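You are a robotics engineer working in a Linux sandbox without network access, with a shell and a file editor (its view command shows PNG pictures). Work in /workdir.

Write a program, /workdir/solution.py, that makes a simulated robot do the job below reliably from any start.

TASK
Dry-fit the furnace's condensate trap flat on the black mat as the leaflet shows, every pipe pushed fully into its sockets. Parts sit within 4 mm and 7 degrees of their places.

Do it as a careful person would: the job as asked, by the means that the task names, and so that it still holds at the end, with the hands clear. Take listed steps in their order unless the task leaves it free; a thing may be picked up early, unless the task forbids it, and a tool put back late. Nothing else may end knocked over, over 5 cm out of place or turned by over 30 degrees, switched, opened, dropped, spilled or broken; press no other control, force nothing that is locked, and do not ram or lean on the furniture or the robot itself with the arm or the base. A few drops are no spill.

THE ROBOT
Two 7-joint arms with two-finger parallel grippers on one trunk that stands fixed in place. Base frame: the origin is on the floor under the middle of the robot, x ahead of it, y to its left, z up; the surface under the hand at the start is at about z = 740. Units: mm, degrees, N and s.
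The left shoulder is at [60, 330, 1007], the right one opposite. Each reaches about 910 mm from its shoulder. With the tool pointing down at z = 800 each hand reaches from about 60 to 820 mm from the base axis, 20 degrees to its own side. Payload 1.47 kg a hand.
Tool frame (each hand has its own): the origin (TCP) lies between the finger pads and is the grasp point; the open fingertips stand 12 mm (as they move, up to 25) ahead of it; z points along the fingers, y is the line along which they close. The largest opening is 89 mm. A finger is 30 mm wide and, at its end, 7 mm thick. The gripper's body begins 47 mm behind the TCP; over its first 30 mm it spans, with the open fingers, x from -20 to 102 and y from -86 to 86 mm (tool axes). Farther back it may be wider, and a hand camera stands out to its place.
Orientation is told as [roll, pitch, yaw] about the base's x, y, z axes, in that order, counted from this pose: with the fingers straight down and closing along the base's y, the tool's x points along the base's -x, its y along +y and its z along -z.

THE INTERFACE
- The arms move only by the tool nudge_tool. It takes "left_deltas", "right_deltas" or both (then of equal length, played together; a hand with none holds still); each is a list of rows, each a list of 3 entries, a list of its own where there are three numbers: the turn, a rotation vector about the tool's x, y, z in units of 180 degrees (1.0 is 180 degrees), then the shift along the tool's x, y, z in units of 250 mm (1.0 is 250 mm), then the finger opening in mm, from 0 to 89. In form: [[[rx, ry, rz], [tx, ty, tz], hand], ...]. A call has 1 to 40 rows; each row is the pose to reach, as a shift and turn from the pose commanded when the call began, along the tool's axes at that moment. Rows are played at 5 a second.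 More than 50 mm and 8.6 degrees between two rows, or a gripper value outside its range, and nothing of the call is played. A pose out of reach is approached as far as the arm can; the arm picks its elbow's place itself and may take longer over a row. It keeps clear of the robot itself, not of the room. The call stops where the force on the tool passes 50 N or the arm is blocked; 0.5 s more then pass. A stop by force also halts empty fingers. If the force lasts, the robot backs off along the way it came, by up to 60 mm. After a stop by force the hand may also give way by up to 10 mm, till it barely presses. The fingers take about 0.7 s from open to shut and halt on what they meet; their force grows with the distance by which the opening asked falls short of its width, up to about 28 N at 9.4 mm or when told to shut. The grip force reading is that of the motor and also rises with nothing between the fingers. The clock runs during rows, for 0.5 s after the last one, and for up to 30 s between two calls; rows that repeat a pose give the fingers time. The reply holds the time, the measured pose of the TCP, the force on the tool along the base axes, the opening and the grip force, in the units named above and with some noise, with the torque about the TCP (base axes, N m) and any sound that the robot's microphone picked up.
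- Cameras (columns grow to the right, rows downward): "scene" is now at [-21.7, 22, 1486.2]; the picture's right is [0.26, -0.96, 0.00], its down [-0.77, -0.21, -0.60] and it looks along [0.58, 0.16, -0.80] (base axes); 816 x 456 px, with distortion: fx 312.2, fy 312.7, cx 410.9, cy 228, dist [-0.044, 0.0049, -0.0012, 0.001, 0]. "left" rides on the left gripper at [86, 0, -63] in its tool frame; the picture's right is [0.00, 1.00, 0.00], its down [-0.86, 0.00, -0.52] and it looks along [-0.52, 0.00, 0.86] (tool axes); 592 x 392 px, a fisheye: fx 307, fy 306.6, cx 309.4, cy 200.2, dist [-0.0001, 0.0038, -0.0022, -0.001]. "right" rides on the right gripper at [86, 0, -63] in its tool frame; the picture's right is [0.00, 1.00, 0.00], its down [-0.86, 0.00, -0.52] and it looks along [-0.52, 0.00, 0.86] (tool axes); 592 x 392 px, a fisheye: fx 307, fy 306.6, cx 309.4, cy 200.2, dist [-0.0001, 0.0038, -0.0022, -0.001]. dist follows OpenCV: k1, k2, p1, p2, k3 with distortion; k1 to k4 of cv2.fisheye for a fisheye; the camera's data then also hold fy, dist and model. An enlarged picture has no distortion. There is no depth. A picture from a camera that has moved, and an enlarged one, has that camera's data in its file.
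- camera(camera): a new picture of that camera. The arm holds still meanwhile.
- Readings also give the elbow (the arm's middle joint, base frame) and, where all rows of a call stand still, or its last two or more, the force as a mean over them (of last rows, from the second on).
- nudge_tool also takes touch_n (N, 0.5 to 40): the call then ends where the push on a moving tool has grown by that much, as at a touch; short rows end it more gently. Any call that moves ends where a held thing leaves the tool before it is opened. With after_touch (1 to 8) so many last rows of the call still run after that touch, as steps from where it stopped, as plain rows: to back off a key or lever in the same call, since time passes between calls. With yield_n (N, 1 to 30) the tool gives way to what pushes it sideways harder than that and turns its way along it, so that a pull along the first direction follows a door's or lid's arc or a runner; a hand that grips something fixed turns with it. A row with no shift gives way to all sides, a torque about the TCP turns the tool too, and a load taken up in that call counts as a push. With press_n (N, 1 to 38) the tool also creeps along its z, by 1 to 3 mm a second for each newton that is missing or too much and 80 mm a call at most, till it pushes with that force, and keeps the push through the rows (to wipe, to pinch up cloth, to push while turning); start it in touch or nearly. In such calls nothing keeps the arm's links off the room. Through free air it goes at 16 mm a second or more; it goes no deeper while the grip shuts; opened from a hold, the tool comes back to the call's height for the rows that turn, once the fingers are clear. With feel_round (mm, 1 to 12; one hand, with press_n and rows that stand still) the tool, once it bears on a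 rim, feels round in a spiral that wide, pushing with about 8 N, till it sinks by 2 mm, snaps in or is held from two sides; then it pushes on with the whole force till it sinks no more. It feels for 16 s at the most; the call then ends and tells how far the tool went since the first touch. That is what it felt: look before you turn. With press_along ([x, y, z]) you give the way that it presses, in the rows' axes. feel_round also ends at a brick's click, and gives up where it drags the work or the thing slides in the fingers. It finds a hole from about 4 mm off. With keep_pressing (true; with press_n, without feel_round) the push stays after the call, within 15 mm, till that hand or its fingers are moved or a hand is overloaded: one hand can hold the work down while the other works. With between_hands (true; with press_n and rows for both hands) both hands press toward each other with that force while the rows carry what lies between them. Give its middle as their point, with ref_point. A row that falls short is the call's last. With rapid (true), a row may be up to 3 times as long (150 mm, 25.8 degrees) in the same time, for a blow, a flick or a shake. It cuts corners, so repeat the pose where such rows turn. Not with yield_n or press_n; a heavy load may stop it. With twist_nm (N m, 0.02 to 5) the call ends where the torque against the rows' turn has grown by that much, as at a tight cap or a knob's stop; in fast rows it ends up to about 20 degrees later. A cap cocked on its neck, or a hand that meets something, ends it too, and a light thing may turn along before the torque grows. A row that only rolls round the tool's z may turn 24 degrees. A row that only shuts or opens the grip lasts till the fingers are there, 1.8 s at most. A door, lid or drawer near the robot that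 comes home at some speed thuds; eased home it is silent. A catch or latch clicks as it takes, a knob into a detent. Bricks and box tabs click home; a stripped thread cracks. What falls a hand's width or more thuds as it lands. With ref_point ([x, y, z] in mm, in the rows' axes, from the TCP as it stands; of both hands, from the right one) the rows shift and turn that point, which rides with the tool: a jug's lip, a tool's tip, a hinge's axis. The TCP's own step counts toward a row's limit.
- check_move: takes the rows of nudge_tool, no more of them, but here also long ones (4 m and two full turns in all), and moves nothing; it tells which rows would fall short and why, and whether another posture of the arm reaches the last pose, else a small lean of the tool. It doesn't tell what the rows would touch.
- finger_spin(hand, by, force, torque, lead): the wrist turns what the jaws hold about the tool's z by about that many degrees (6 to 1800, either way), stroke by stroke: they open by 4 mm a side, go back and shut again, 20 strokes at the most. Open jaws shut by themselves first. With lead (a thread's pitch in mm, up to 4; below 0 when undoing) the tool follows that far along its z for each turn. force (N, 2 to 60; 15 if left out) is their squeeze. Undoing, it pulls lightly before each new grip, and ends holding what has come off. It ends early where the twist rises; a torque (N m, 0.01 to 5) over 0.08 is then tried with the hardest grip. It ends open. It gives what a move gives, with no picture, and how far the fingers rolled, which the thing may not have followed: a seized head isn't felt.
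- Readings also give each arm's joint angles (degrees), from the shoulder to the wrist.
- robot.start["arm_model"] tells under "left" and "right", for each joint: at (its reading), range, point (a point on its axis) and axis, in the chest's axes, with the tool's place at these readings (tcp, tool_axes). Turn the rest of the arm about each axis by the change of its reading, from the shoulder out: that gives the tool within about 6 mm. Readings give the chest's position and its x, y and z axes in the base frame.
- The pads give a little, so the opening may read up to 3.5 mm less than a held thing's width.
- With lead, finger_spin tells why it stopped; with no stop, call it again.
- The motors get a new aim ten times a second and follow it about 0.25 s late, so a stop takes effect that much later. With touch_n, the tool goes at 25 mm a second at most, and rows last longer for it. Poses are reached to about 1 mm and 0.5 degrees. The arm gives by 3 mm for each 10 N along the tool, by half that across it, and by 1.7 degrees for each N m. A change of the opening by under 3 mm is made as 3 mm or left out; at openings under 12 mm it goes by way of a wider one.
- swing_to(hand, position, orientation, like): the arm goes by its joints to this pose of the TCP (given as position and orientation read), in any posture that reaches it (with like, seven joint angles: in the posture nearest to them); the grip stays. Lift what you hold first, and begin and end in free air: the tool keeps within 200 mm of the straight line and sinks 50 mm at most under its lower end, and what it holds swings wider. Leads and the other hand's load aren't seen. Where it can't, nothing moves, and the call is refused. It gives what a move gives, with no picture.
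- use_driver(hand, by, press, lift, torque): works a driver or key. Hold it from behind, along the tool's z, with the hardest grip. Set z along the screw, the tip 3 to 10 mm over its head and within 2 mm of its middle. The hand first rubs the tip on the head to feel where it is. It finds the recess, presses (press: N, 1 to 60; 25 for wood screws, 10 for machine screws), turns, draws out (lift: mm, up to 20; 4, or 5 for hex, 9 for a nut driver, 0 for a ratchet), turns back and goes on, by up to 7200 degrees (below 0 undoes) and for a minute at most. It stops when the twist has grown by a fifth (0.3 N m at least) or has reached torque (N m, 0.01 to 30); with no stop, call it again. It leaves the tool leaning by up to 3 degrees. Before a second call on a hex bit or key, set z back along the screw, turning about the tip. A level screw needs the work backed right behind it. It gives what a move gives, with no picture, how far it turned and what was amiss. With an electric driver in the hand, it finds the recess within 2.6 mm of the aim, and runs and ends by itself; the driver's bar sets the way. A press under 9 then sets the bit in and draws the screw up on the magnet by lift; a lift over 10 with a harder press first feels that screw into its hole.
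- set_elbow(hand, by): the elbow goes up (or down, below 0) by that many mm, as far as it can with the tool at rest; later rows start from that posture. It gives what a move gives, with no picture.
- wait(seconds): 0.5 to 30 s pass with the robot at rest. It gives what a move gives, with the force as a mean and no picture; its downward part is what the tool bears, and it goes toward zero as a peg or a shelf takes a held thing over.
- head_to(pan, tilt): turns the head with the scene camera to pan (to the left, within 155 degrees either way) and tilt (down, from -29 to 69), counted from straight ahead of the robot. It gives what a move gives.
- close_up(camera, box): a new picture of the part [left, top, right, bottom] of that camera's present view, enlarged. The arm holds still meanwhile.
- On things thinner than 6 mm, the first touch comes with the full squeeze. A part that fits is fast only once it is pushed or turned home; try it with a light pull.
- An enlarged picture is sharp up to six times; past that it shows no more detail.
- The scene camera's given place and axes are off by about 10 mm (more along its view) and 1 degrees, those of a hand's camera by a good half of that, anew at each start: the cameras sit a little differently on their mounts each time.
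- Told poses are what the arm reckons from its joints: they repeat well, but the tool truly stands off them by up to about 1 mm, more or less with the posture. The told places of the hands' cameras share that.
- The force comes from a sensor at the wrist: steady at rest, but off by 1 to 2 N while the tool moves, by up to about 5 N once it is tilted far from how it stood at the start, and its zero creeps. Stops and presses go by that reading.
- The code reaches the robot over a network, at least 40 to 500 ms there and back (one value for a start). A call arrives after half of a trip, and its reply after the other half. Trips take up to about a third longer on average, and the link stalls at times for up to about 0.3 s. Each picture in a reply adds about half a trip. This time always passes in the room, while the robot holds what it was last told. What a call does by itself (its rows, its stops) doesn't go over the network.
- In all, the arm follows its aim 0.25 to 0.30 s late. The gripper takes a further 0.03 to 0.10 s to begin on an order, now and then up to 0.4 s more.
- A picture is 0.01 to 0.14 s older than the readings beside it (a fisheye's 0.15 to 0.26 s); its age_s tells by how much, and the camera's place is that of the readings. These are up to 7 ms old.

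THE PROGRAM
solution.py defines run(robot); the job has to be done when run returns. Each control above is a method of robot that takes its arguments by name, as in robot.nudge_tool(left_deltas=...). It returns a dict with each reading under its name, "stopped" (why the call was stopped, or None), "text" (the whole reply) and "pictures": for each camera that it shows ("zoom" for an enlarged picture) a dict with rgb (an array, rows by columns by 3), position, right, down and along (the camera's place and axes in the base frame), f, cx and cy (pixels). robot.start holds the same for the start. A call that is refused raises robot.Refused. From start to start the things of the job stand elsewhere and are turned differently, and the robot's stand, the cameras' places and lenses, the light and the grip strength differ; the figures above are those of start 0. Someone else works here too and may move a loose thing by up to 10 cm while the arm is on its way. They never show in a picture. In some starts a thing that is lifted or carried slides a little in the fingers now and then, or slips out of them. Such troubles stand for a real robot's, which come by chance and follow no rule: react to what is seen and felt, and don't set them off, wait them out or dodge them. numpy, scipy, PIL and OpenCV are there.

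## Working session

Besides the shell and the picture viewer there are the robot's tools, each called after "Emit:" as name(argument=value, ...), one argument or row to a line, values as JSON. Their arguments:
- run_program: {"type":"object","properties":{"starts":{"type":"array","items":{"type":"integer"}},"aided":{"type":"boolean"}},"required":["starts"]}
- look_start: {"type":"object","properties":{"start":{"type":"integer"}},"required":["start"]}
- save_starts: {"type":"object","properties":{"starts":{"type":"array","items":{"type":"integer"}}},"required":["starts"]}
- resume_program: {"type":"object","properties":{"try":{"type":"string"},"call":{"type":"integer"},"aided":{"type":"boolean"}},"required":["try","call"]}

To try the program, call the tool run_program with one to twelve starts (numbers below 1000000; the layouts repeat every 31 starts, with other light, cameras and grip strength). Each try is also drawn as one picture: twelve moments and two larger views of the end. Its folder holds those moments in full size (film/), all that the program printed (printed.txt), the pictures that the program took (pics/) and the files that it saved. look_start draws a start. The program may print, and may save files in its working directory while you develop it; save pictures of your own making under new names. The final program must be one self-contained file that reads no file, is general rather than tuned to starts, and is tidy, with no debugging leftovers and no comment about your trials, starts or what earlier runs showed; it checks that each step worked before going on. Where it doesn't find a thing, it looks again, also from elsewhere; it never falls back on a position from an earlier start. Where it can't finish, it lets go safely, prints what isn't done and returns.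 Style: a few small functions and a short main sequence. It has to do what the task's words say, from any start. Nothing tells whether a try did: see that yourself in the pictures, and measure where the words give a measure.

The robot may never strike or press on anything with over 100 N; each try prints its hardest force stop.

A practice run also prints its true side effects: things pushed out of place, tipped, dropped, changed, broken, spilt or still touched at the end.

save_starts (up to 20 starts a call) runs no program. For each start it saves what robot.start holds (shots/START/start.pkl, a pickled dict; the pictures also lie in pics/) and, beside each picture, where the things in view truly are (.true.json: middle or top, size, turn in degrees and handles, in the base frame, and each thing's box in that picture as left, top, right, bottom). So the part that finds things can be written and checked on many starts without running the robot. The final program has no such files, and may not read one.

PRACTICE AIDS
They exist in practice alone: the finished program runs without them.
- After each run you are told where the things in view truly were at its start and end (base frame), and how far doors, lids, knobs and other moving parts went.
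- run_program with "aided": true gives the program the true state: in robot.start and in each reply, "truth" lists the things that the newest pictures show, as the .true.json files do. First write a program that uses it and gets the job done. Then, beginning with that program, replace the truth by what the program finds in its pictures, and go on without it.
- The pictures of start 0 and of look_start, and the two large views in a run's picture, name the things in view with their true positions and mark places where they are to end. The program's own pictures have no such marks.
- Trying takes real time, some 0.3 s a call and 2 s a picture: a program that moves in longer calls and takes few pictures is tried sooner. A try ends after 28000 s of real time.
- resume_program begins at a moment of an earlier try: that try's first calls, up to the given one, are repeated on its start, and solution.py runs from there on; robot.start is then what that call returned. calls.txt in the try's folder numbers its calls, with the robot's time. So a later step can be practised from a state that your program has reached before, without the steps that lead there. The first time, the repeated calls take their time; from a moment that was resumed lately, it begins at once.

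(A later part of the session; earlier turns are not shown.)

```bash
cd /workdir && cat p_arm.py p_plan.py p_dev.py
```

```text
# ---------------------------------------------------------------- the hands
# A hand's pose is an array (x, y, z, heading, lean). The heading points to the camera's side,
# and a positive lean tips the gripper's body that way.

DOWN = np.diag([-1.0, 1.0, -1.0])
CAMERA = np.array([86.0, 0.0, -63.0])
FINGER_HALF_WIDTH, FINGER_THICKNESS = 15.0, 13.0
REST_POSTURE = [-10, -28, -5, 138, -2, 70, -14]
BODY = np.array([(x, y * side, z) for side in (1, -1) for x, y, z in (
    (-15, 30, 25), (15, 30, 25), (-20, 86, -47), (20, 86, -47), (110, 25, -47), (115, 25, -90),
    (-57, 40, -93), (-45, 45, -250), (45, 45, -250))], float)


class Trouble(Exception):
    """A step did not go as planned."""


def tool_axes(pose):
    return turn("z", pose[3] - 180) @ DOWN @ turn("y", -pose[4])


def tool_points(pose, points):
    return pose[:3] + points @ tool_axes(pose).T


def wrist(pose):
    return tool_points(pose, np.array([0, 0, -247.0]))


def raised(pose, height):
    return pose + (0, 0, height, 0, 0)


def shifted(pose, offset):
    return pose + np.r_[offset, 0, 0, 0]


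def low_pose(spot, height, heading, lean, opening, gap=2.0):
    """The pose with the fingertips just over the mat and the fingers' middle through a point."""
    tip = np.interp(opening, [26, 33, 45, 53, 60, 70, 89], [25.5, 25, 23.8, 22.6, 21.4, 19.2, 12.5])
    tilt = np.radians(lean)
    z = MAT_Z + gap + tip * np.cos(tilt) + FINGER_HALF_WIDTH * abs(np.sin(tilt))
    return np.r_[spot + unit(heading) * (z - height) * np.tan(tilt), z, heading, lean]


def camera_pose(eye, heading, lean):
    pose = np.r_[eye, heading, lean].astype(float)
    pose[:3] -= tool_axes(pose) @ CAMERA
    return pose


class Hand:
    def __init__(self, robot, readings, name):
        self.robot, self.readings, self.name = robot, readings, name
        self.side = 1 if name == "left" else -1
        self.shoulder = np.array([60.0, 330.0 * self.side, 1007.0])
        self.rest = np.array([380.0, 420.0 * self.side, 1000.0, 0.0, 0.0])
        self.opening = 89.0
        self.mounting = np.zeros(6)
        self.source = None  # where it last took hold of a part

    def read(self, name):
        return np.array(self.readings[f"{self.name}_{name}"], float)

    def axes(self):
        return turn("xyz", self.read("orientation")) @ DOWN

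    def pose(self):
        axes = self.axes()
        return np.r_[self.read("position"), bearing(axes[:, 1]) + 90, bearing(-axes[2, ::-2])]

    def twist(self, pose):
        """The wrist's turn from pointing the camera away from the shoulder."""
        return wrap(pose[3] - bearing(pose[:2] - self.shoulder[:2]))

    def slack(self, pose):
        """How much farther the arm could stretch."""
        arm = wrist(pose) - self.shoulder
        return 648 - np.hypot(np.linalg.norm(arm[:2]) - 76, arm[2])

    def between(self, start, goal, step=45):
        """Poses on the straight way, with the wrist turning the way that does not wind it up."""
        change = goal - start
        swing = bearing(goal[:2] - self.shoulder[:2]) - bearing(start[:2] - self.shoulder[:2])
        change[3] = self.twist(goal) - self.twist(start) + swing
        count = int(max(np.linalg.norm(change[:3]) / step, np.hypot(*change[3:]) / 7.5)) + 1
        return [start + change * k / count for k in range(1, count + 1)]

    def play(self, rows, **options):
        rows = [[list(map(float, spin)), list(map(float, shift)), float(self.opening)] for spin, shift in rows]
        self.readings.update(self.robot.nudge_tool(**{f"{self.name}_deltas": rows}, **options))
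        if self.readings["stopped"] and "touch_n" not in options:
            raise Trouble(f"the {self.name} hand was stopped: {self.readings['stopped']}")

    def move(self, *goals, opening=None, step=45, settle=0, **options):
        self.opening = self.opening if opening is None else opening
        path = [self.pose()]
        for goal in goals:
            path += self.between(path[-1], goal, step)
        path = path[1:] + path[-1:] * settle
        for first in range(0, len(path), 40):
            position, axes = self.read("position"), self.axes()
            self.play([(Rotation.from_matrix(axes.T @ tool_axes(pose)).as_rotvec() / np.pi,
                        (pose[:3] - position) @ axes / 250) for pose in path[first:first + 40]], **options)
            if self.readings["stopped"]:
                break
        if "touch_n" not in options and np.linalg.norm(self.read("position") - goals[-1][:3]) > 12:
            raise Trouble(f"the {self.name} hand did not reach its goal")

    def trim(self, goal):
        """Take out what is left between the hand and its goal, half at a time."""
        for _ in range(4):
            error = self.pose() - goal
            error[3] = wrap(error[3])
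            if np.linalg.norm(error[:3]) < 0.65 and abs(error[3]) < 0.4:
                return
            self.move(goal + error / 2, settle=2)

    def shift(self, offset, settle=2):
        """Move on from the commanded pose, so that a push that is already there is kept."""
        count = int(np.linalg.norm(offset) / 5) + 1
        steps = [min(k / count, 1) for k in range(1, count + 1 + settle)]
        self.play([(np.zeros(3), share * offset @ self.axes() / 250) for share in steps])

    def set_opening(self, opening):
        self.opening = opening
        self.shift(np.zeros(3), settle=1)

    def holds(self, width):
        return abs(self.read("opening") - width + 1) < 4.5 and self.read("gripper_force") > 8

    def unwind(self):
        """Swing to the rest pose, in a posture that leaves every joint room to turn."""
        if np.abs(self.read("joint angles") - REST_POSTURE).max() > 25:
            with suppress(self.robot.Refused):
                self.readings.update(self.robot.swing_to(
                    hand=self.name, position=self.rest[:3].tolist(), orientation=[0, 0, -180], like=REST_POSTURE))

    def picture(self):
        return View(self.robot.camera(camera=self.name)["pictures"][self.name], self.mounting)


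# ---------------------------------------------------------------- the leaflet's steps
# In the trap's frame: where each part sits, the number of the step whose part takes it, the way it
# is pushed, and the spot at the far end of that straight run where the other hand backs it.

Step = namedtuple("Step", "kind place host push backstop")
STEPS = [
    Step("grey tee", (0, 0, 90), None, 0, (36, 0)),
    Step("long pipe", (-82, 0, 0), 0, 0, (36, 0)),
    Step("elbow", (-164, 0, -90), 1, 0, (36, 0)),
    Step("short pipe", (-164, -47, 90), 2, 90, (-164, 13.2)),
    Step("elbow", (-164, -94, 0), 3, 90, (-164, 13.2)),
    Step("medium pipe", (-102, -94, 0), 4, 180, (-177.2, -94)),
    Step("white tee", (-40, -94, -90), 5, 180, (-177.2, -94)),
    Step("short pipe", (-40, -141, -90), 6, 90, (-40, -77.4)),
    Step("medium pipe", (22, -94, 0), 6, 180, (-177.2, -94)),
    Step("short pipe", (0, 47, 90), 0, -90, (0, -16.6)),
    Step("short pipe", (47, 0, 0), 0, 180, (-177.2, 0)),
    Step("adapter", (0, 70, 90), 9, -90, (0, -16.6)),
    Step("cap", (70, 0, 0), 10, 180, (-177.2, 0)),
    Step("barb", (-40, -164, -90), 7, 90, (-40, -77.4)),
]
RUN_ENDS = [STEPS[number] for number in (4, 8, 11, 12, 13)]
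TRAP_MIDDLE = (-50, -48)
STAGING_GAP = SOCKET_DEPTH + 11
PLAY = 0.042  # the slope at which a pipe hangs in its socket, unless its end rests on the mat
PINCH_AT = 22.0  # how far behind its free end a pipe is gripped to tip it level


def seated(trap, step, gap=0.0):
    """The step's part in the trap, or drawn out of its seat by gap."""
    back = np.r_[gap * unit(step.push), 0]
    return Part(step.kind, compose(trap, step.place - back), fitted=gap < SOCKET_DEPTH)


def frame_of(part, step):
    """The pose that the trap would have if this part of a step sat exactly in its place."""
    return compose(part.pose, invert(np.array(step.place, float)))


def host_of(step):
    return None if step.host is None else STEPS[step.host]


def is_pipe(step):
    return step.kind.endswith("pipe")


def line_of(part, step):
    """The pose of a step's part, turned to face the way that it is pushed."""
    return part.pose + (0, 0, step.push - step.place[2])


def ends(step):
    """How far the step's part reaches behind and ahead of its origin, along the push."""
    along = np.vstack(seated(np.zeros(3), step).pieces())[:, :2] @ unit(step.push)
    return np.array([along.min(), along.max()]) - step.place[:2] @ unit(step.push)


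def on_line(trap, step, along):
    """The point that lies this far ahead of the step's seat."""
    return transform(line_of(seated(trap, step), step), (along, 0))


def offset(trap, step, part):
    """How far a part lies out of its seat, to the left of it, and turned from it."""
    along, aside, spin = compose(invert(line_of(seated(trap, step), step)), line_of(part, step))
    return np.array([-along, aside, wrap(spin)])


# ---------------------------------------------------------------- planning

LIFT = 45.0


class Table:
    """A map of the mat, and of the leaflet and whatever else stands behind it."""
    ORIGIN, SHAPE, CELL = np.array([220.0, -800.0]), (340, 640), 2.5

    def __init__(self, views):
        xy = grid(self.ORIGIN, self.SHAPE, self.CELL)
        dark, seen = np.zeros((2, *self.SHAPE))
        for view in views:
            light, shown = view.sample(view.light, xy, MAT_Z), view.shows(xy, MAT_Z)
            dark += shown & (light < 1.5 * np.percentile(light[shown & (view.slant(xy) < 35)], 35))
            seen += shown
        beside_robot = np.abs(np.abs(xy[0, :, 1]) - 290) < 160
        share = dark[:, beside_robot].sum(axis=1) / (seen[:, beside_robot].sum(axis=1) + 1)
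        self.near_edge = xy[np.argmax(gaussian_filter1d(share, 2, order=1)[:120]), 0, 0]
        mat = cv2.morphologyEx(np.uint8(2 * dark >= seen), cv2.MORPH_CLOSE, np.ones((21, 21)))
        mat = cv2.morphologyEx(np.pad(mat, 1), cv2.MORPH_OPEN, np.ones((81, 81)))[1:-1, 1:-1] > 0
        mat &= xy[..., 0] >= self.near_edge
        wall = ~mat & (xy[..., 0] > self.near_edge + 200)
        self.from_edge = distance_transform_edt(mat) * self.CELL
        self.from_wall = (distance_transform_edt(~wall) - distance_transform_edt(wall)) * self.CELL

    def read(self, image, points):
        return map_coordinates(image, ((points[:, :2] - self.ORIGIN) / self.CELL).T, order=1, mode="nearest")

    def on_mat(self, part):
        """How far the part lies inside the mat's rim."""
        return self.read(self.from_edge, np.vstack(part.pieces())).min()

    def headroom(self, pose):
        """How far a hand stays from the leaflet, which leans back."""
        points = tool_points(pose, BODY)
        return (self.read(self.from_wall, points) + 0.4 * (points[:, 2] - MAT_Z)).min()

    def room(self, parts):
        """A function that tells how far each of some points lies from these parts."""
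        taken = footprint([piece for part in parts for piece in part.pieces()], self.ORIGIN, self.SHAPE, self.CELL)
        distances = cv2.distanceTransform(1 - taken, cv2.DIST_L2, 5) * self.CELL
        return lambda points: self.read(distances, points)

    def strain(self, hand, pose):
        """A cost that grows as a pose nears the arm's limits or the leaflet, and is infinite beyond."""
        twist = hand.twist(pose)
        margins = np.array([hand.slack(pose) - 8, 2 * (160 - abs(twist)), 2 * (40 - pose[4] * unit(twist)[0]),
                            2 * (self.headroom(pose) - 6)])
        return np.inf if margins.min() < 0 else np.sum(np.maximum(40 - margins, 0) ** 2) / 40


def finger_points(pose, opening):
    """The outline of the fingers up to the height of the parts."""
    return tool_points(pose, np.array([(x, side * (opening / 2 + y), z) for side in (1, -1) for z in (24, -8)
                                       for x in (-15, 0, 15) for y in (0, FINGER_THICKNESS)]))


def grip_pose(part, grip, flip, lean):
    x, y, closing, width = grip
    return low_pose(transform(part.pose, (x, y)), part.height(), part.pose[2] + closing + flip, lean, width)


def pick_and_place(part, goal, grip, flip, lean):
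    """The hand's poses that take a part and lay it down as level as the hand can lean; and the pitch left."""
    last = np.clip(lean + part.pitch * np.sign(flip), -50, 20)
    laid = Part(part.kind, goal, pitch=int(part.pitch - (last - lean) * np.sign(flip)))
    states = (part, lean), (laid, last)
    poses = [grip_pose(state, grip, flip, lean) for state, lean in states]
    depths = [(pose[2] - state.height()) / unit(lean)[0] for pose, (state, lean) in zip(poses, states)]
    return *(np.r_[tool_points(pose, np.array([0, 0, depth - max(depths)])), pose[3:]]
             for pose, depth in zip(poses, depths)), laid.pitch


Carry = namedtuple("Carry", "cost hand width pick place goal")


def carries(table, hands, part, goal, room):
    """The ways to take a part and lay it down at a pose, best first."""
    kind, ways = KINDS[part.kind], []
    across = np.ptp(np.vstack(kind.pieces)[:, :2] @ unit(kind.hinge))
    grips = [(0, 0, kind.hinge, across)] if part.pitch else kind.grips
    for grip, flip, lean, twin in product(grips, (90, -90), (0, -10, 10, -20, 20, -28), range(0, 360, kind.twin)):
        pick, place, pitch = pick_and_place(part, goal + (0, 0, twin), grip, flip, lean)
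        gaps = np.array([room(finger_points(pose, grip[3] + 12)).min() for pose in (pick, place)])
        if gaps.min() < 1 or abs(pitch) > max(abs(part.pitch) - 70, 0):
            continue
        for hand in hands:
            strain = table.strain(hand, pick) + table.strain(hand, place) + 3 * np.maximum(8 - gaps, 0).sum()
            effort = abs(hand.twist(place) - hand.twist(pick)) / 20 - hand.slack(pick) / 30
            cost = strain + effort + abs(place[4]) + 5 * grips.index(grip)
            ways.append(Carry(cost, hand, grip[3], pick, place, goal))
    return sorted((way for way in ways if np.isfinite(way.cost)), key=lambda way: way.cost)


def righting(table, hands, part, room):
    """The best way to tip a part level and lay it down close by. One that stands on end has no direction."""
    spins = [(0, 0, spin) for spin in (range(0, 360, 45) if abs(part.pitch) == 90 else (0,))]
    goals = islice(free_poses(table, Part(part.kind, part.pose), room, part.pose[:2]), 40)
    ways = [way for goal in goals for spin in spins
            for way in carries(table, hands, part.at(part.pose + spin), goal + spin, room)]
    return min(ways, key=lambda way: way.cost, default=None)


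def detour(table, way, room):
    """A stop between pick and place that leads round the other parts rather than over them."""
    hand, middle = way.hand, raised((way.pick + way.place) / 2, LIFT)
    twist = (hand.twist(way.pick) + hand.twist(way.place)) / 2

    def cost(stop):
        legs = [np.linspace(end[:2], stop[:2], 30) for end in (way.pick, way.place)]
        lengths = [np.linalg.norm(leg[-1] - leg[0]) * (1 + 8 * np.mean(room(leg) < 30)) for leg in legs]
        return sum(lengths) + np.ptp(lengths) / 100 + table.strain(hand, stop)

    spots = grid(middle[:2] - 240, (17, 17), 30).reshape(-1, 2)
    spots = [middle[:2], *spots[table.read(table.from_edge, spots) > 70]]
    return min((np.r_[spot, middle[2], bearing(spot - hand.shoulder[:2]) + twist, middle[4]] for spot in spots),
               key=cost)


def free_poses(table, part, room, near):
    """Poses on the mat with room all round the part, the nearest first."""
    spots = grid(np.array([table.near_edge + 60, -520]), (12, 36), 30).reshape(-1, 2)
    for spot in sorted(spots, key=lambda spot: np.linalg.norm(spot - near)):
        for spin in (0, 45, -45, 90, -90):
            laid = part.at(np.r_[spot, part.pose[2] + spin])
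            if table.on_mat(laid) > 40 and room(np.vstack([*laid.pieces(), laid.pose])).min() > 30:
                yield laid.pose


def reach_toward(pose, way):
    """How far the gripper's body stands out from the TCP along a way on the mat."""
    return ((tool_points(pose, BODY)[:, :2] - pose[:2]) @ way).max()


def from_arm(hand, pose, point):
    """How far a point lies from the line of an arm, seen from above."""
    line = np.linspace(hand.shoulder, wrist(pose), 60)
    return np.linalg.norm((line - point)[:, :2], axis=1).min()


class Joint(namedtuple("Joint", "step pusher holder flip lean hold_flip hold_lean")):
    """Which hand does what at a step, and how it stands."""

    def heading(self, trap):
        return trap[2] + self.step.push + self.flip

    def grip(self, part):
        """The pusher's pose across the part's axis."""
        line, kind = line_of(part, self.step), KINDS[part.kind]
        return low_pose(transform(line, (kind.handle, 0)), part.height(), line[2] + self.flip, self.lean,
                        2 * kind.radius)

    def backing(self, trap, clearance=0.0):
        """The holder's pose with the sides of its fingers at the backstop."""
        push = trap[2] + self.step.push
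        behind = FINGER_HALF_WIDTH / np.cos(np.radians(self.hold_lean)) + clearance
        return low_pose(transform(trap, self.step.backstop) + behind * unit(push), AXIS_Z,
                        push + self.hold_flip, self.hold_lean, 0)

    def pinch(self, pipe, level=False):
        """The pusher's grip behind the free end of the host pipe: as it sags, or with the pipe tipped level."""
        host = host_of(self.step)
        line, (rear, front) = line_of(pipe, host), ends(host)
        pose = low_pose(transform(line, (rear + PINCH_AT, 0)), AXIS_Z, line[2] + self.flip, 0, 2 * PIPE_R)
        slope = level * min(PLAY, (FITTING_R - PIPE_R) / (front - rear))
        return pose + (0, 0, slope * (front - rear - PINCH_AT), 0, np.degrees(slope) * unit(self.flip)[0])


def plan_joint(table, hands, trap, step):
    """The roles and postures that keep the hands farthest from each other and from their limits."""
    way = unit(trap[2] + step.push)

    def cost(joint):
        grip, hold = joint.grip(seated(trap, step)), joint.backing(trap)
        apart = (hold[:2] - grip[:2]) @ way - reach_toward(grip, way) - reach_toward(hold, -way)
        if apart < 12 or (grip[1] - hold[1]) * joint.pusher.side < -60:
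            return np.inf
        poses = [joint.grip(seated(trap, step, STAGING_GAP))]
        if host_of(step) and not is_pipe(step):
            poses.append(joint.pinch(seated(trap, host_of(step))))
        strain = sum(table.strain(joint.pusher, pose) for pose in poses) + table.strain(joint.holder, hold)
        passing = min(from_arm(joint.pusher, grip, wrist(hold)), from_arm(joint.holder, hold, wrist(grip)))
        crowding = 1.5 * max(45 - apart, 0) + 3 * max(110 - passing, 0)
        return strain + crowding + abs(joint.lean) + 2 * abs(joint.hold_lean)

    postures = list(product((180, 0), (0, 8, -8, 16), (0, 180), (0, 9, -9)))
    best = min((Joint(step, *pair, *posture) for pair in (hands, hands[::-1]) for posture in postures), key=cost)
    if np.isinf(cost(best)):
        raise Trouble("the hands cannot both get at the joint")
    return best



# ================= development shim (not part of the final program)
import builtins, pickle, traceback, time as _time
np.set_printoptions(precision=1,suppress=True,linewidth=200)
_log=open('log.txt','w');_calls=open('trace.txt','w');_S={'truth':{},'n':0,'t':0,'views':[],'last':None}
def log(*a): builtins.print(f"[{_S['n']} t{_S['t']:.0f}]",*a,file=_log);_log.flush()
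def print(*a): log('PRINT',*a);builtins.print(*a)
def _tpart(t):
    n=t['name'];c=np.array(t['centre'][:2]);y=t['yaw']
    if 'tee' in n: p=Part(n.split()[0]+' tee',np.r_[c-9.7*unit(y),y])
    elif 'elbow' in n: p=Part('elbow',np.r_[c-9.7*(unit(y)+unit(y+90)),y])
    elif 'pipe' in n: p=Part(n.split()[0]+' pipe',np.r_[c,y+90])
    elif 'cap' in n: p=Part('cap',np.r_[c,y+90])
    elif 'adapter' in n: p=Part('adapter',np.r_[c+10.5*unit(y),y+180])
    elif 'barb' in n: p=Part('barb',np.r_[c-12*unit(y),y])
    else: return None
    p.raw=t;return p
def _true(part):
    T=[p for p in map(_tpart,_S['last'] or []) if p and p.kind==part.kind]
    if not T: return '(no truth)'
    t=min(T,key=lambda t:np.linalg.norm(t.pose[:2]-part.pose[:2]));e=part.pose-t.pose;tw=KINDS[part.kind].twin;e[2]=(e[2]+tw/2)%tw-tw/2
    return f"err{e} z{t.raw['centre'][2]} tilt{t.raw['tilt']}"
class _Spy:
    def __init__(s,r): s.r=r;s.start=r.start;s.Refused=r.Refused
    def __getattr__(s,name):
        def call(**k):
            _S['n']+=1
            r=getattr(s.r,name)(**k)
            if 'time_s' in r: _S['t']=r['time_s']
            if r.get('truth') is not None and name in('camera','close_up'): _S['last']=r['truth']
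            if name=='nudge_tool':
                h='left' if 'left_deltas' in k else 'right';o='right' if h=='left' else 'left'
                builtins.print(_S['n'],r['time_s'],h[0],len(k[h+'_deltas']),r[h+'_position'],r[h+'_orientation'],'F',r[h+'_wrist_force'],'M',r[h+'_moment'],'o',r[h+'_opening'],r[h+'_gripper_force'],'|',r[o+'_position'],r[o+'_orientation'],r[o+'_wrist_force'],'q',np.round(r[h+'_joint angles']).astype(int).tolist(),file=_calls)
                ex=[l for l in r['text'].split('\n') if l and 'joints allow' not in l and not l.startswith(('time_s','left_','right_','chest','head','truth'))]
                if ex: log('  reply:',' / '.join(ex)[:260])
            else: builtins.print(_S['n'],name,file=_calls)
            _calls.flush();return r
        return call
def _wrap(name,after=None,before=None):
    f=globals()[name]
    def g(*a,**k):
        if before: before(*a,**k)
        try: r=f(*a,**k)
        except Trouble as t:
            if not getattr(t,'logged',0): log('TROUBLE in',name,t);t.logged=1
            raise
        if after: after(r,*a,**k)
        return r
    globals()[name]=g
def _errors(T,steps,trap):
    """true offsets (out, aside, spin) of the steps' parts from the best rigid fit, and the worst in the grey tee's frame"""
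    got={}
    for st in steps:
        w=seated(trap,st);C=[p for p in T if p.kind==st.kind and np.linalg.norm(p.pose[:2]-w.pose[:2])<45]
        if C:
            t=min(C,key=lambda t:np.linalg.norm(t.pose[:2]-w.pose[:2]));tw=KINDS[st.kind].twin
            if 'name' not in t.raw: pass
            elif st.kind in('barb','adapter'): t=_tpart({**t.raw,'yaw':w.pose[2]+180*(st.kind=='adapter')})
            elif st.kind=='cap' and abs(wrap(t.pose[2]-w.pose[2]))>90: t=_tpart({**t.raw,'yaw':t.raw['yaw']+180})
            t.pose[2]=w.pose[2]+(t.pose[2]-w.pose[2]+tw/2)%tw-tw/2;got[st]=t
    if not got: return 'no truth'
    near={st:t for st,t in got.items() if offset(trap,st,t)[0]<12} or got
    f=lambda tr:np.concatenate([offset(tr,st,t)*(1,1,0.3) for st,t in near.items()])
    best=least_squares(f,trap).x
    out=' '.join('%d:%.1f,%.1f,%.0f'%(STEPS.index(st),*offset(best,st,t))+('z%d'%t.raw['centre'][2] if 'pipe' in st.kind or t.raw['centre'][2]!=757 else '') for st,t in got.items())
    w=max(np.hypot(*offset(best,st,t)[:2]) for st,t in near.items())
    g=''
    if STEPS[0] in got:
        tg=compose(got[STEPS[0]].pose,invert(np.array(STEPS[0].place,float)));g=' G-frame %.1f'%max(np.hypot(*offset(tg,st,t)[:2]) for st,t in near.items())
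    return f'worst {w:.1f}{g} frame err {trap-best} | {out}'
def _seen(v,cell,*a,**k):
    _S['views'].append(dict(n=_S['n'],picture=v.picture,mounting=a[0].mounting,truth=_S['last'],trap=cell.trap,laid=[(STEPS.index(s),p.pose,p.fitted) for s,p in cell.laid.items()],loose=[(p.kind,p.pose) for p in cell.loose]))
    _S['hand']=a[0]
def _measured(r,c,v,*a):
    h=_S['hand'];st=[s for s in STEPS if s in c.laid and v.slant(c.laid[s].pose[:2])<38 and v.shows(c.laid[s].pose[:2])]
    log('  measure',h.name[0],'H%.0f'%(v.eye[2]-AXIS_Z),'trap',c.trap,'|',' '.join('%d:%.1f,%.1f,%.1f'%(STEPS.index(s),*offset(c.trap,s,c.laid[s]))+('(s%.2f)'%c.laid[s].support if c.laid[s].support<0.85 else '') for s in st))
    if _S['last']: log('     TRUE',_errors([p for p in map(_tpart,_S['last']) if p],[s for s in STEPS if s in c.laid],c.trap))
_wrap('look',_seen)
_wrap('survey',lambda r,c:log('survey edge',c.table.near_edge,len(c.loose),'parts',[h.mounting for h in c.hands]))
_wrap('examine',lambda p,c,h,*a:log(' examine',h.name[0],p.kind,p.pose,'pitch %d'%p.pitch if p.pitch else '','s%.2f'%p.support,_true(p)))
_wrap('carry',None,lambda c,p,w:log(' carry',w.hand.name[0],p.kind,'pitch %d'%p.pitch if p.pitch else '','w %.0f'%w.width,w.pick,'->',w.place))
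_wrap('join',None,lambda c,s:log('STEP',STEPS.index(s),s.kind))
_wrap('lay_first',None,lambda c,s:log('STEP 0'))
_wrap('search',lambda r,c:log(' found',len(c.loose),'loose',len(c.laid),'laid'),lambda c,*a:log('SEARCH',a))
_wrap('plan_joint',lambda j,*a:log(' joint',j.pusher.name[0],j[3:]))
_wrap('measure',_measured)
_wrap('faults',lambda r,c:log('INSPECT',{STEPS.index(s):round(float(g),1) for s,g in r.items()}))
_wrap('level',lambda r,c,s:log('  levelled',[(p.kind,p.pitch) for p in c.loose if p.pitch]),lambda c,s:log(' LEVEL',s))
_wrap('shove',lambda r,c,p:log('  shoved to',p.pose),lambda c,p:log(' SHOVE',p.kind,p.pose))
for _n in('thread','push_home'): _wrap(_n,(lambda n:lambda r,c,j,*a:log(' ',n,'ok'))(_n))
def _sq(r,j,w): log('  squeezed: pusher %.1f holder %.1f N, holder at %s'%(-j.pusher.read('wrist_force')[:2]@w,j.holder.read('wrist_force')[:2]@w,'%.1f'%((j.holder.pose()-j.backing(_S['cell'].trap))[:2]@w)))
_wrap('squeeze',_sq)
def confirm(cell,hand,part,pose,_f=confirm):
    global refine
    r=refine
    def spy(v,p,o):
        s=r(v,p,o);log('  confirm',hand.name[0],p.kind,'lean %.0f slant %.0f'%(pose[4],v.slant(p.pose[:2])),'d',s.pose-p.pose,'s%.2f m%.0f'%(s.support,s.merit),'p%d'%s.pitch,_true(p));return s
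    refine=spy
    try: _f(cell,hand,part,pose)
    finally: refine=r
_wrap('build');_wrap('let_go')
_wrap('survey',None,lambda c:_S.update(cell=c))
_run=run
def run(robot):
    try: _run(_Spy(robot))
    except Exception: log(traceback.format_exc());raise
    finally: pickle.dump(_S['views'],open('views.pkl','wb'));log('END')
```

```bash
cd /workdir && cat tmp/x4.py; for k in 2 4 6 10 14 15; do echo == $k; grep -i "confirm\|TROUBLE" runs/027_start$k/log.txt | cut -c1-200 | head -14; done
```

```text
def _truth(kind,spot):
    T=[t for t in _S['last'] or [] if kind.split()[0] in t['name'] and kind.split()[-1] in t['name']]
    t=min(T,key=lambda t:np.hypot(*(t['centre'][:2]-spot)),default=None)
    return t and (t['centre'][2],t['tilt'])
_release=release
def release(hand):
    if _S.get('peek'):
        hand.picture();a=_truth(_S['peek'],hand.pose()[:2]);o=hand.read('opening');f=hand.read('wrist_force')[2];_release(hand);hand.shift(np.zeros(3),settle=3);hand.picture()
        log('PEEK',_S['peek'],'lean %.0f'%hand.pose()[4],'open',o,'Fz',f,'held',a,'free',_truth(_S['peek'],hand.pose()[:2]))
    else: _release(hand)
_carry=carry
def carry(cell,part,way):
    _S['peek']=part.kind if part.pitch else None
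    try: _carry(cell,part,way)
    finally: _S['peek']=None
def run(robot):
    robot=_Spy(robot);cell=Cell(robot);rng=np.random.default_rng(int(robot.start['left_position'][0]*10))
    globals()['orient_cap']=lambda c,h,cap:cap
    try:
        survey(cell)
        for kind in ['barb','cap','elbow','barb','elbow','cap','barb','adapter','elbow','barb','cap','elbow','barb','adapter','barb']:
            try:
                C=[p for p in cell.loose if p.kind==kind]
                if not C: log('MISSING',kind);search(cell);continue
                part=C[0];room=cell.table.room(cell.others(part))
                near=np.array([cell.table.near_edge+rng.uniform(120,250),rng.uniform(-300,200)])
                goals=[g+(0,0,rng.uniform(-60,60)) for g in islice(free_poses(cell.table,part,room,near),200) if room(g[None])[0]>60 and cell.table.read(cell.table.from_edge,g[None])[0]>100][:20]
                way=route(cell,part,goals)
                part=examine(cell,way.hand if way else cell.hand_for(part.pose),part,way.pick[3] if way else 0)
                way=route(cell,part,goals)
                if not way: shove(cell,part);continue
                hand=way.hand
                park(cell,cell.partner(hand));confirm(cell,hand,part,way.pick);take(cell,hand,way.pick,way.width);hand.move(raised(way.pick,LIFT),step=20)
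                d=unit(rng.uniform(0,360))*rng.uniform(8,25)
                if kind in('elbow','adapter'): way.place[4]=rng.choice([-40,-25,20])
                travel(cell,hand,shifted(raised(way.place,LIFT),-3*d),step=35)
                ax=hand.axes();rows=[[[0.,0.,0.],list(map(float,np.r_[d*k,0]@ax/250)),float(hand.opening if k<2 else way.width+2)] for k in range(1,6)]
                hand.opening=way.width+2;hand.readings.update(robot.nudge_tool(**{hand.name+'_deltas':rows}))
                part.pose=way.goal.copy()
                if way.place[4]<-30: park(cell,hand)
                cell.note([look(cell,hand,part.pose[:2],0,270)])
                log('DROP',kind,_truth(kind,part.pose[:2]),[(p.kind,p.pitch,round(p.support,2)) for p in cell.loose if np.hypot(*(p.pose[:2]-part.pose[:2]))<70])
                if len(cell.loose)<14: search(cell)
                for spot in [p.pose[:2] for p in cell.loose if p.pitch]:
                    level(cell,spot);log('RESULT',kind,_truth(kind,spot))
            except Trouble as e:
                log('EXP trouble',e)
                with suppress(Trouble): let_go(cell);search(cell)
        let_go(cell)
    except Exception: log(traceback.format_exc())
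    finally: pickle.dump(_S['views'],open('views.pkl','wb'));log('END')
== 2
[43 t163]   confirm r barb lean 0 slant 35 d [-0.3  0.   0.1] s0.97 m183 p0 err[ 0.3  0.8 -0.4] z757.0 tilt90
[56 t192]   confirm r barb lean -20 slant 20 d [-0.1 -0.6 -0.1] s1.00 m179 p20 err[-3.3  1.5 20.2] z756.0 tilt70
[73 t224]   confirm r barb lean -20 slant 20 d [ 0.1 -0.2  0.3] s0.99 m173 p20 err[ 0.2 -0.3  1.2] z756.0 tilt70
[95 t264]   confirm r barb lean 20 slant 49 d [-0.1 -0.8  0.1] s0.84 m134 p20 err[-2.4  0.3 11.9] z756.0 tilt70
[116 t300]   confirm r barb lean -20 slant 20 d [-0.  -0.7 -0.6] s0.97 m167 p20 err[0.5 0.5 0.1] z756.0 tilt70
[136 t337]   confirm r cap lean 0 slant 36 d [ 0.8 -0.5  0.1] s1.00 m166 p0 err[ 0.5  1.  -0.4] z757.0 tilt91
[149 t366]   confirm r elbow lean 0 slant 45 d [ 0.4 -0.1  0.1] s0.98 m255 p0 err[0.1 1.  0.1] z757.0 tilt0
[161 t394]   confirm r barb lean 0 slant 35 d [ 0.   0.1 -0.5] s0.83 m110 p0 err[-4.5  1.9 25.7] z757.0 tilt85
[178 t435]   confirm r barb lean -20 slant 20 d [1.3 0.8 0.6] s0.97 m169 p20 err[-10.1  11.   76.9] z756.0 tilt70
[198 t473]   confirm r barb lean -20 slant 19 d [1.3 1.  0.3] s1.00 m180 p20 err[-10.2  10.3  76.2] z756.0 tilt70
[221 t518]   confirm l elbow lean 0 slant 26 d [0.1 0.1 0.1] s1.00 m266 p0 err[-18.5   8.9 -90.3] z757.0 tilt180
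[234 t551]   confirm l cap lean -20 slant 22 d [ 0.1 -0.4 -0.1] s0.90 m110 p0 err[-0.6 -0.2  0.3] z757.0 tilt90
[246 t578]   confirm l barb lean 0 slant 38 d [ 0.3  0.7 -0.4] s0.98 m192 p0 err[-9.3 14.3 89.9] z757.0 tilt90
[269 t626]   confirm l barb lean 20 slant 53 d [-2.7  5.6 -0.4] s0.66 m9 p20 err[-15.2   2.1  79.9] z756.0 tilt72
== 4
[44 t153]   confirm r barb lean 0 slant 35 d [-0.   0.5 -0.2] s0.95 m176 p0 err[ 0.2 -0.   0.2] z757.0 tilt90
[56 t175]   confirm r barb lean -20 slant 20 d [-0.4 -0.7  0.5] s0.97 m167 p20 err[ 14.7   2.7 -77.5] z756.0 tilt70
[78 t212]   confirm l cap lean -20 slant 22 d [0.3 0.1 0. ] s1.00 m151 p0 err[-0.2 -1.4  0.4] z757.0 tilt91
[91 t238]   confirm l cap lean 20 slant 54 d [ 0.2  0.4 -0.3] s0.99 m177 p90 err[ -0.2  -0.9 114.8] z752.0 tilt0
[117 t285]   confirm r elbow lean 0 slant 45 d [-0.2  0.2 -0.1] s0.99 m252 p0 err[ 0.6  0.3 -0.3] z757.0 tilt0
[133 t310]   confirm r barb lean 0 slant 35 d [0.3 0.5 0.1] s0.81 m95 p0 err[ 14.8   2.5 -85.2] z757.0 tilt83
[145 t335]   confirm r elbow lean 0 slant 21 d [ 0.2 -1.  -0. ] s0.98 m247 p0 err[ 0.1  1.4 -0.4] z757.0 tilt0
[162 t364]   confirm l cap lean -10 slant 30 d [-0.1  0.3  0.3] s1.00 m157 p0 err[ 0.5 -0.6 -0.5] z757.0 tilt90
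[178 t399]   confirm r barb lean 0 slant 35 d [ 0.   0.  -0.1] s1.00 m201 p0 err[ 13.3  12.4 -89.4] z757.0 tilt90
[192 t422]   confirm r barb lean -20 slant 20 d [ 0.1 -0.1  0.5] s0.97 m167 p20 err[ 15.7  13.9 125.4] z756.0 tilt70
[211 t460]   confirm r adapter lean 0 slant 36 d [ 0.5  1.  -0.3] s0.99 m198 p0 err[ 0.  -0.8  0.1] z757.0 tilt90
[224 t486]   confirm r elbow lean 0 slant 45 d [0.5 0.2 0.3] s0.99 m264 p0 err[  8.2  18.5 -89.5] z757.0 tilt180
[238 t518]   confirm l elbow lean 20 slant 56 d [-2.5 -5.2 -0.6] s0.61 m-108 p-61 err[ -16.9   -0.4 -108.7] z761.0 tilt119
[238 t518] TROUBLE in carry the elbow has moved
== 6
[43 t163]   confirm r barb lean 0 slant 39 d [-0.   0.1 -0.1] s0.96 m182 p0 err[-0.6  0.1  0. ] z757.0 tilt90
[55 t188]   confirm r cap lean 0 slant 38 d [-0.   0.   0.7] s1.00 m166 p0 err[ -2.6  -0.3 179.4] z757.0 tilt91
[68 t221]   confirm r cap lean 20 slant 54 d [0.2 1.  0.6] s0.99 m180 p90 err[ -1.   -0.1 145.3] z752.0 tilt0
[90 t262]   confirm r elbow lean 0 slant 48 d [0.4 0.  0.2] s0.98 m262 p0 err[-1.7  0.1  0.2] z757.0 tilt0
[104 t298]   confirm r barb lean 0 slant 39 d [-0.2 -0.1  0.1] s0.95 m175 p0 err[ 15.    4.9 -89.8] z757.0 tilt90
[122 t335]   confirm l elbow lean 0 slant 23 d [0.1 0.1 0.1] s0.98 m250 p0 err[ -2.7 -22.  -90.1] z757.0 tilt180
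[137 t371]   confirm r cap lean 0 slant 39 d [-0.3  0.1 -1.9] s0.97 m158 p0 err[  -1.3    0.8 -179.8] z757.0 tilt90
[150 t399]   confirm r barb lean 0 slant 39 d [ 0.  -0.7 -0. ] s0.95 m179 p0 err[  5.8  16.4 -89.9] z757.0 tilt90
[166 t436]   confirm r barb lean -20 slant 24 d [1.4 0.3 0.1] s0.96 m162 p20 err[-6.6 -6.7 44.4] z756.0 tilt70
[188 t480]   confirm r adapter lean -10 slant 31 d [-0.1 -0.1  0. ] s0.93 m167 p0 err[-1.2  0.3  0.1] z757.0 tilt90
[204 t519]   confirm r elbow lean 0 slant 26 d [0.4 0.2 0.1] s0.97 m238 p0 err[-1.   0.3  0. ] z757.0 tilt0
[217 t544]   confirm r barb lean 0 slant 39 d [ 0.5 -0.   0. ] s0.98 m187 p0 err[-16.5  -7.8  90.2] z757.0 tilt90
[230 t570]   confirm r barb lean 20 slant 53 d [ 0.5  0.3 -0.1] s0.80 m105 p20 err[-10.2 -12.   80.2] z756.0 tilt70
[248 t602]   confirm r barb lean 20 slant 53 d [-5.6  0.1 -0.1] s0.63 m-32 p20 err[ -9.4 -11.6  78.6] z756.0 tilt70
== 10
[44 t158]   confirm r barb lean 0 slant 37 d [ 0.4 -0.7  0. ] s0.98 m192 p0 err[-0.7 -0.2  0.1] z757.0 tilt90
[56 t184]   confirm r barb lean -20 slant 21 d [ 0.1 -0.4  0.3] s0.96 m158 p20 err[ 13.7  -1.3 -77.5] z756.0 tilt70
[73 t214]   confirm r barb lean -20 slant 21 d [-0.2 -0.3  0. ] s0.97 m166 p20 err[ 13.2  -1.3 -74.6] z756.0 tilt70
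[77 t222] TROUBLE in carry the right hand was stopped: stopped in row 3 (right hand): the held thing left the tool; the commanded pose is now the measured one
[77 t222] EXP trouble the right hand was stopped: stopped in row 3 (right hand): the held thing left the tool; the commanded pose is now the measured one
[106 t310]   confirm r barb lean -20 slant 22 d [-0.1 -0.   0.1] s0.97 m166 p20 err[ 14.1  -0.8 -78. ] z756.0 tilt70
[126 t345]   confirm r barb lean -20 slant 21 d [-0.2  0.   0.2] s0.99 m174 p20 err[ 13.3  -0.4 -71.1] z756.0 tilt70
[147 t383]   confirm r cap lean 0 slant 37 d [ 1.   0.5 -2.4] s0.89 m117 p0 err[  -2.    -1.4 -178. ] z757.0 tilt91
[159 t413]   confirm r adapter lean 20 slant 52 d [-1.3  0.1 -3.9] s0.42 m-158 p-90 err[-251.6  223.9  -67.2] z757.0 tilt90
[159 t413] TROUBLE in carry the adapter has moved
[159 t413] EXP trouble the adapter has moved
[186 t503]   confirm r cap lean 20 slant 52 d [-2.8  2.3 -1.2] s0.97 m156 p90 err[ -0.   -0.8 143. ] z752.0 tilt180
[209 t548]   confirm r cap lean 20 slant 52 d [ 0.1  1.6 -0.4] s0.97 m153 p90 err[ -0.6  -1.  -36.5] z752.0 tilt0
[233 t592]   confirm r elbow lean 0 slant 24 d [0.3 0.4 0.3] s0.99 m257 p0 err[-0.2 -0.2 -0.2] z757.0 tilt0
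== 14
[44 t157]   confirm r barb lean 0 slant 35 d [-0.1  0.4 -0.5] s0.93 m164 p0 err[-0.2 -0.7  0. ] z757.0 tilt90
[59 t190]   confirm r barb lean -20 slant 19 d [-0.2 -2.4  0.2] s0.97 m166 p20 err[-10.7  10.2  70.1] z756.0 tilt70
[79 t224]   confirm r cap lean 0 slant 35 d [-0.8 -0.3 -0.3] s0.97 m149 p0 err[  -1.1   -1.2 -179.3] z757.0 tilt91
[86 t236] EXP trouble the right hand was stopped: stopped in row 6 (right hand): the held thing left the tool; the commanded pose is now the measured one
[117 t325]   confirm r adapter lean 20 slant 50 d [-0.5  1.6 -0.1] s0.52 m-80 p-90 err[-78.  182.6 -88.1] z757.0 tilt90
[139 t361]   confirm r elbow lean 0 slant 23 d [ 0.3 -0.5 -0. ] s0.97 m237 p0 err[ 0.  -0.9 -0.3] z757.0 tilt0
[155 t390]   confirm l barb lean 0 slant 36 d [0.1 0.1 0.6] s0.88 m142 p0 err[-9.8 13.6 89.8] z757.0 tilt90
[168 t416]   confirm l barb lean 20 slant 49 d [0.6 0.7 0.3] s0.94 m199 p20 err[-1.6 15.7 75.8] z756.0 tilt70
[189 t452]   confirm r elbow lean 0 slant 22 d [0.1 0.2 0. ] s0.99 m248 p0 err[-0.3 -0.1 -0.3] z757.0 tilt0
[204 t483]   confirm r cap lean 0 slant 35 d [-0.   0.6 -0.1] s0.99 m157 p0 err[  -0.1   -0.8 -179.5] z757.0 tilt90
[216 t507]   confirm r barb lean 0 slant 35 d [ 0.2 -0.   0.1] s0.93 m159 p0 err[-0.7 16.6 90.1] z757.0 tilt90
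[228 t530]   confirm r barb lean -20 slant 19 d [-0.  -0.6  0.1] s0.96 m159 p20 err[-7.1 13.6 84.8] z756.0 tilt70
[250 t568]   confirm r adapter lean 0 slant 35 d [0.2 0.4 0.4] s0.95 m182 p0 err[-0.2 -0.7 -0.1] z757.0 tilt90
[265 t604]   confirm l elbow lean 0 slant 23 d [0.1 0.5 0.3] s0.98 m221 p0 err[ 0.   0.8 -0.2] z757.0 tilt0
== 15
[43 t152]   confirm r barb lean 0 slant 34 d [ 1.9 -1.2 -2.3] s0.00 m-318 p0 err[  90.2   37.4 -106. ] z757.0 tilt90
[43 t152] EXP trouble the barb has moved
[71 t233]   confirm r cap lean 0 slant 34 d [-0.3  0.8 -0.1] s1.00 m159 p0 err[  -1.5    0.5 -179.8] z757.0 tilt91
[88 t274]   confirm l cap lean 20 slant 51 d [ 0.5 -0.   0.2] s1.00 m182 p90 err[   0.2    0.7 -126.1] z752.0 tilt0
[111 t316]   confirm l cap lean 20 slant 51 d [0.2 0.2 0.1] s1.00 m182 p90 err[   0.6    1.3 -131.1] z752.0 tilt0
[117 t326] TROUBLE in carry the left hand was stopped: stopped in row 3 (left hand): the held thing left the tool; the commanded pose is now the measured one
[117 t326] EXP trouble the left hand was stopped: stopped in row 3 (left hand): the held thing left the tool; the commanded pose is now the measured one
[146 t412]   confirm l cap lean 20 slant 51 d [ 0.4 -0.6  0.6] s1.00 m181 p90 err[   0.9    1.  -142. ] z752.0 tilt0
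[171 t454]   confirm r elbow lean 0 slant 22 d [-0.   0.2  0.2] s1.00 m259 p0 err[-0.5 -0.1 -0.1] z757.0 tilt0
[184 t481]   confirm r barb lean 0 slant 34 d [0.1 0.4 0.3] s0.94 m168 p0 err[ 13.  -10.1  89.4] z757.0 tilt90
[199 t514]   confirm l barb lean -20 slant 21 d [-0.1  0.2 -0.3] s0.96 m162 p20 err[16.8  3.2 93. ] z756.0 tilt70
[221 t552]   confirm r elbow lean 0 slant 22 d [-0.1  0.5 -0.1] s0.98 m249 p0 err[-0.7 -0.9  0.3] z757.0 tilt0
[236 t590]   confirm l adapter lean 20 slant 50 d [ 0.4  3.1 -4.9] s0.41 m-100 p-90 err[-131.8  469.6  -83.2] z757.0 tilt90
[236 t590] TROUBLE in carry the adapter has moved
```

```bash
cd /workdir && for k in 2 4 6 10 14 15; do grep "PEEK" runs/027_start$k/log.txt | cut -c1-150 | sed "s/^/$k /"; done | sort -k5,5 -s | awk '{$2="";print}'
```

```text
14  t343] PEEK adapter lean -50 open 34.0 Fz -0.7 held (757.0, 90) free (757.0, 90)
2  t209] PEEK barb lean -0 open 33.2 Fz -0.3 held (757.0, 91) free (756.0, 70)
2  t246] PEEK barb lean -0 open 32.8 Fz 2.4 held (757.0, 92) free (756.0, 70)
2  t285] PEEK barb lean -0 open 32.8 Fz -0.4 held (758.0, 92) free (756.0, 70)
2  t319] PEEK barb lean -0 open 32.8 Fz -0.2 held (757.0, 92) free (757.0, 85)
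2  t454] PEEK barb lean -0 open 32.8 Fz 0.3 held (757.0, 92) free (756.0, 70)
2  t494] PEEK barb lean -0 open 32.8 Fz 2.7 held (757.0, 91) free (757.0, 90)
4  t191] PEEK barb lean -0 open 32.7 Fz 0.2 held (757.0, 91) free (757.0, 83)
4  t436] PEEK barb lean -0 open 33.3 Fz 1.0 held (757.0, 91) free (757.0, 90)
6  t457] PEEK barb lean -0 open 33.5 Fz 0.2 held (758.0, 90) free (757.0, 90)
6  t588] PEEK barb lean -0 open 33.2 Fz 0.4 held (758.0, 91) free (756.0, 70)
6  t1111] PEEK barb lean -0 open 32.8 Fz 1.7 held (757.0, 92) free (756.0, 70)
10  t201] PEEK barb lean -0 open 32.8 Fz 0.4 held (757.0, 91) free (756.0, 70)
10  t331] PEEK barb lean 0 open 33.1 Fz 0.2 held (758.0, 92) free (756.0, 70)
10  t363] PEEK barb lean -0 open 33.9 Fz 0.3 held (757.0, 89) free (757.0, 90)
10  t670] PEEK barb lean -0 open 32.8 Fz 0.0 held (758.0, 92) free (756.0, 70)
10  t707] PEEK barb lean 0 open 32.8 Fz 0.2 held (758.0, 92) free (756.0, 70)
10  t747] PEEK barb lean -0 open 33.9 Fz 9.0 held (757.0, 88) free (757.0, 90)
10  t931] PEEK barb lean -1 open 33.5 Fz 0.3 held (757.0, 91) free (756.0, 70)
10  t970] PEEK barb lean -0 open 33.1 Fz -0.1 held (759.0, 90) free (756.0, 70)
10  t1011] PEEK barb lean -0 open 32.8 Fz 0.2 held (757.0, 92) free (756.0, 70)
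10  t1048] PEEK barb lean 0 open 33.1 Fz 0.1 held (757.0, 91) free (756.0, 70)
10  t1085] PEEK barb lean -0 open 32.8 Fz 1.3 held (757.0, 92) free (756.0, 70)
10  t1121] PEEK barb lean -0 open 32.8 Fz 0.0 held (757.0, 91) free (757.0, 84)
10  t1464] PEEK barb lean 0 open 33.5 Fz 0.4 held (757.0, 90) free (757.0, 90)
14  t204] PEEK barb lean 0 open 34.0 Fz -0.4 held (758.0, 89) free (757.0, 90)
14  t430] PEEK barb lean 0 open 33.6 Fz -0.3 held (757.0, 91) free (757.0, 90)
14  t549] PEEK barb lean -0 open 34.0 Fz -0.3 held (757.0, 90) free (757.0, 90)
14  t1092] PEEK barb lean 0 open 33.2 Fz -0.3 held (757.0, 92) free (756.0, 70)
14  t1119] PEEK barb lean -0 open 33.6 Fz -0.2 held (757.0, 91) free (757.0, 90)
14  t1282] PEEK barb lean -0 open 32.9 Fz -0.3 held (757.0, 91) free (756.0, 70)
14  t1306] PEEK barb lean -0 open 33.6 Fz -0.5 held (757.0, 90) free (757.0, 90)
15  t529] PEEK barb lean 0 open 33.7 Fz 0.0 held (757.0, 91) free (757.0, 90)
15  t1039] PEEK barb lean 0 open 34.0 Fz 0.9 held (757.0, 90) free (757.0, 90)
15  t1792] PEEK barb lean -0 open 32.6 Fz -0.2 held (757.0, 91) free (757.0, 90)
15  t2152] PEEK barb lean -0 open 33.7 Fz -0.1 held (757.0, 91) free (757.0, 90)
4  t260] PEEK cap lean -50 open 33.7 Fz 6.6 held (759.0, 70) free (757.0, 90)
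6  t244] PEEK cap lean -50 open 34.0 Fz 3.8 held (759.0, 70) free (757.0, 90)
6  t842] PEEK cap lean -50 open 34.0 Fz 6.2 held (760.0, 110) free (752.0, 0)
6  t888] PEEK cap lean -50 open 33.5 Fz -0.8 held (760.0, 70) free (752.0, 0)
6  t929] PEEK cap lean -50 open 34.0 Fz -0.8 held (760.0, 70) free (752.0, 0)
6  t968] PEEK cap lean -50 open 34.0 Fz -0.9 held (759.0, 70) free (757.0, 90)
10  t529] PEEK cap lean -50 open 33.9 Fz 9.9 held (760.0, 110) free (752.0, 0)
10  t571] PEEK cap lean -50 open 33.5 Fz 0.4 held (760.0, 70) free (757.0, 90)
10  t1359] PEEK cap lean -50 open 33.9 Fz 2.1 held (759.0, 70) free (757.0, 90)
15  t295] PEEK cap lean -50 open 34.0 Fz 1.3 held (760.0, 70) free (752.0, 0)
15  t434] PEEK cap lean -50 open 34.0 Fz 4.9 held (759.0, 70) free (757.0, 90)
10  t826] PEEK elbow lean -41 open 74.1 Fz 3.0 held (757.0, 0) free (757.0, 0)
```

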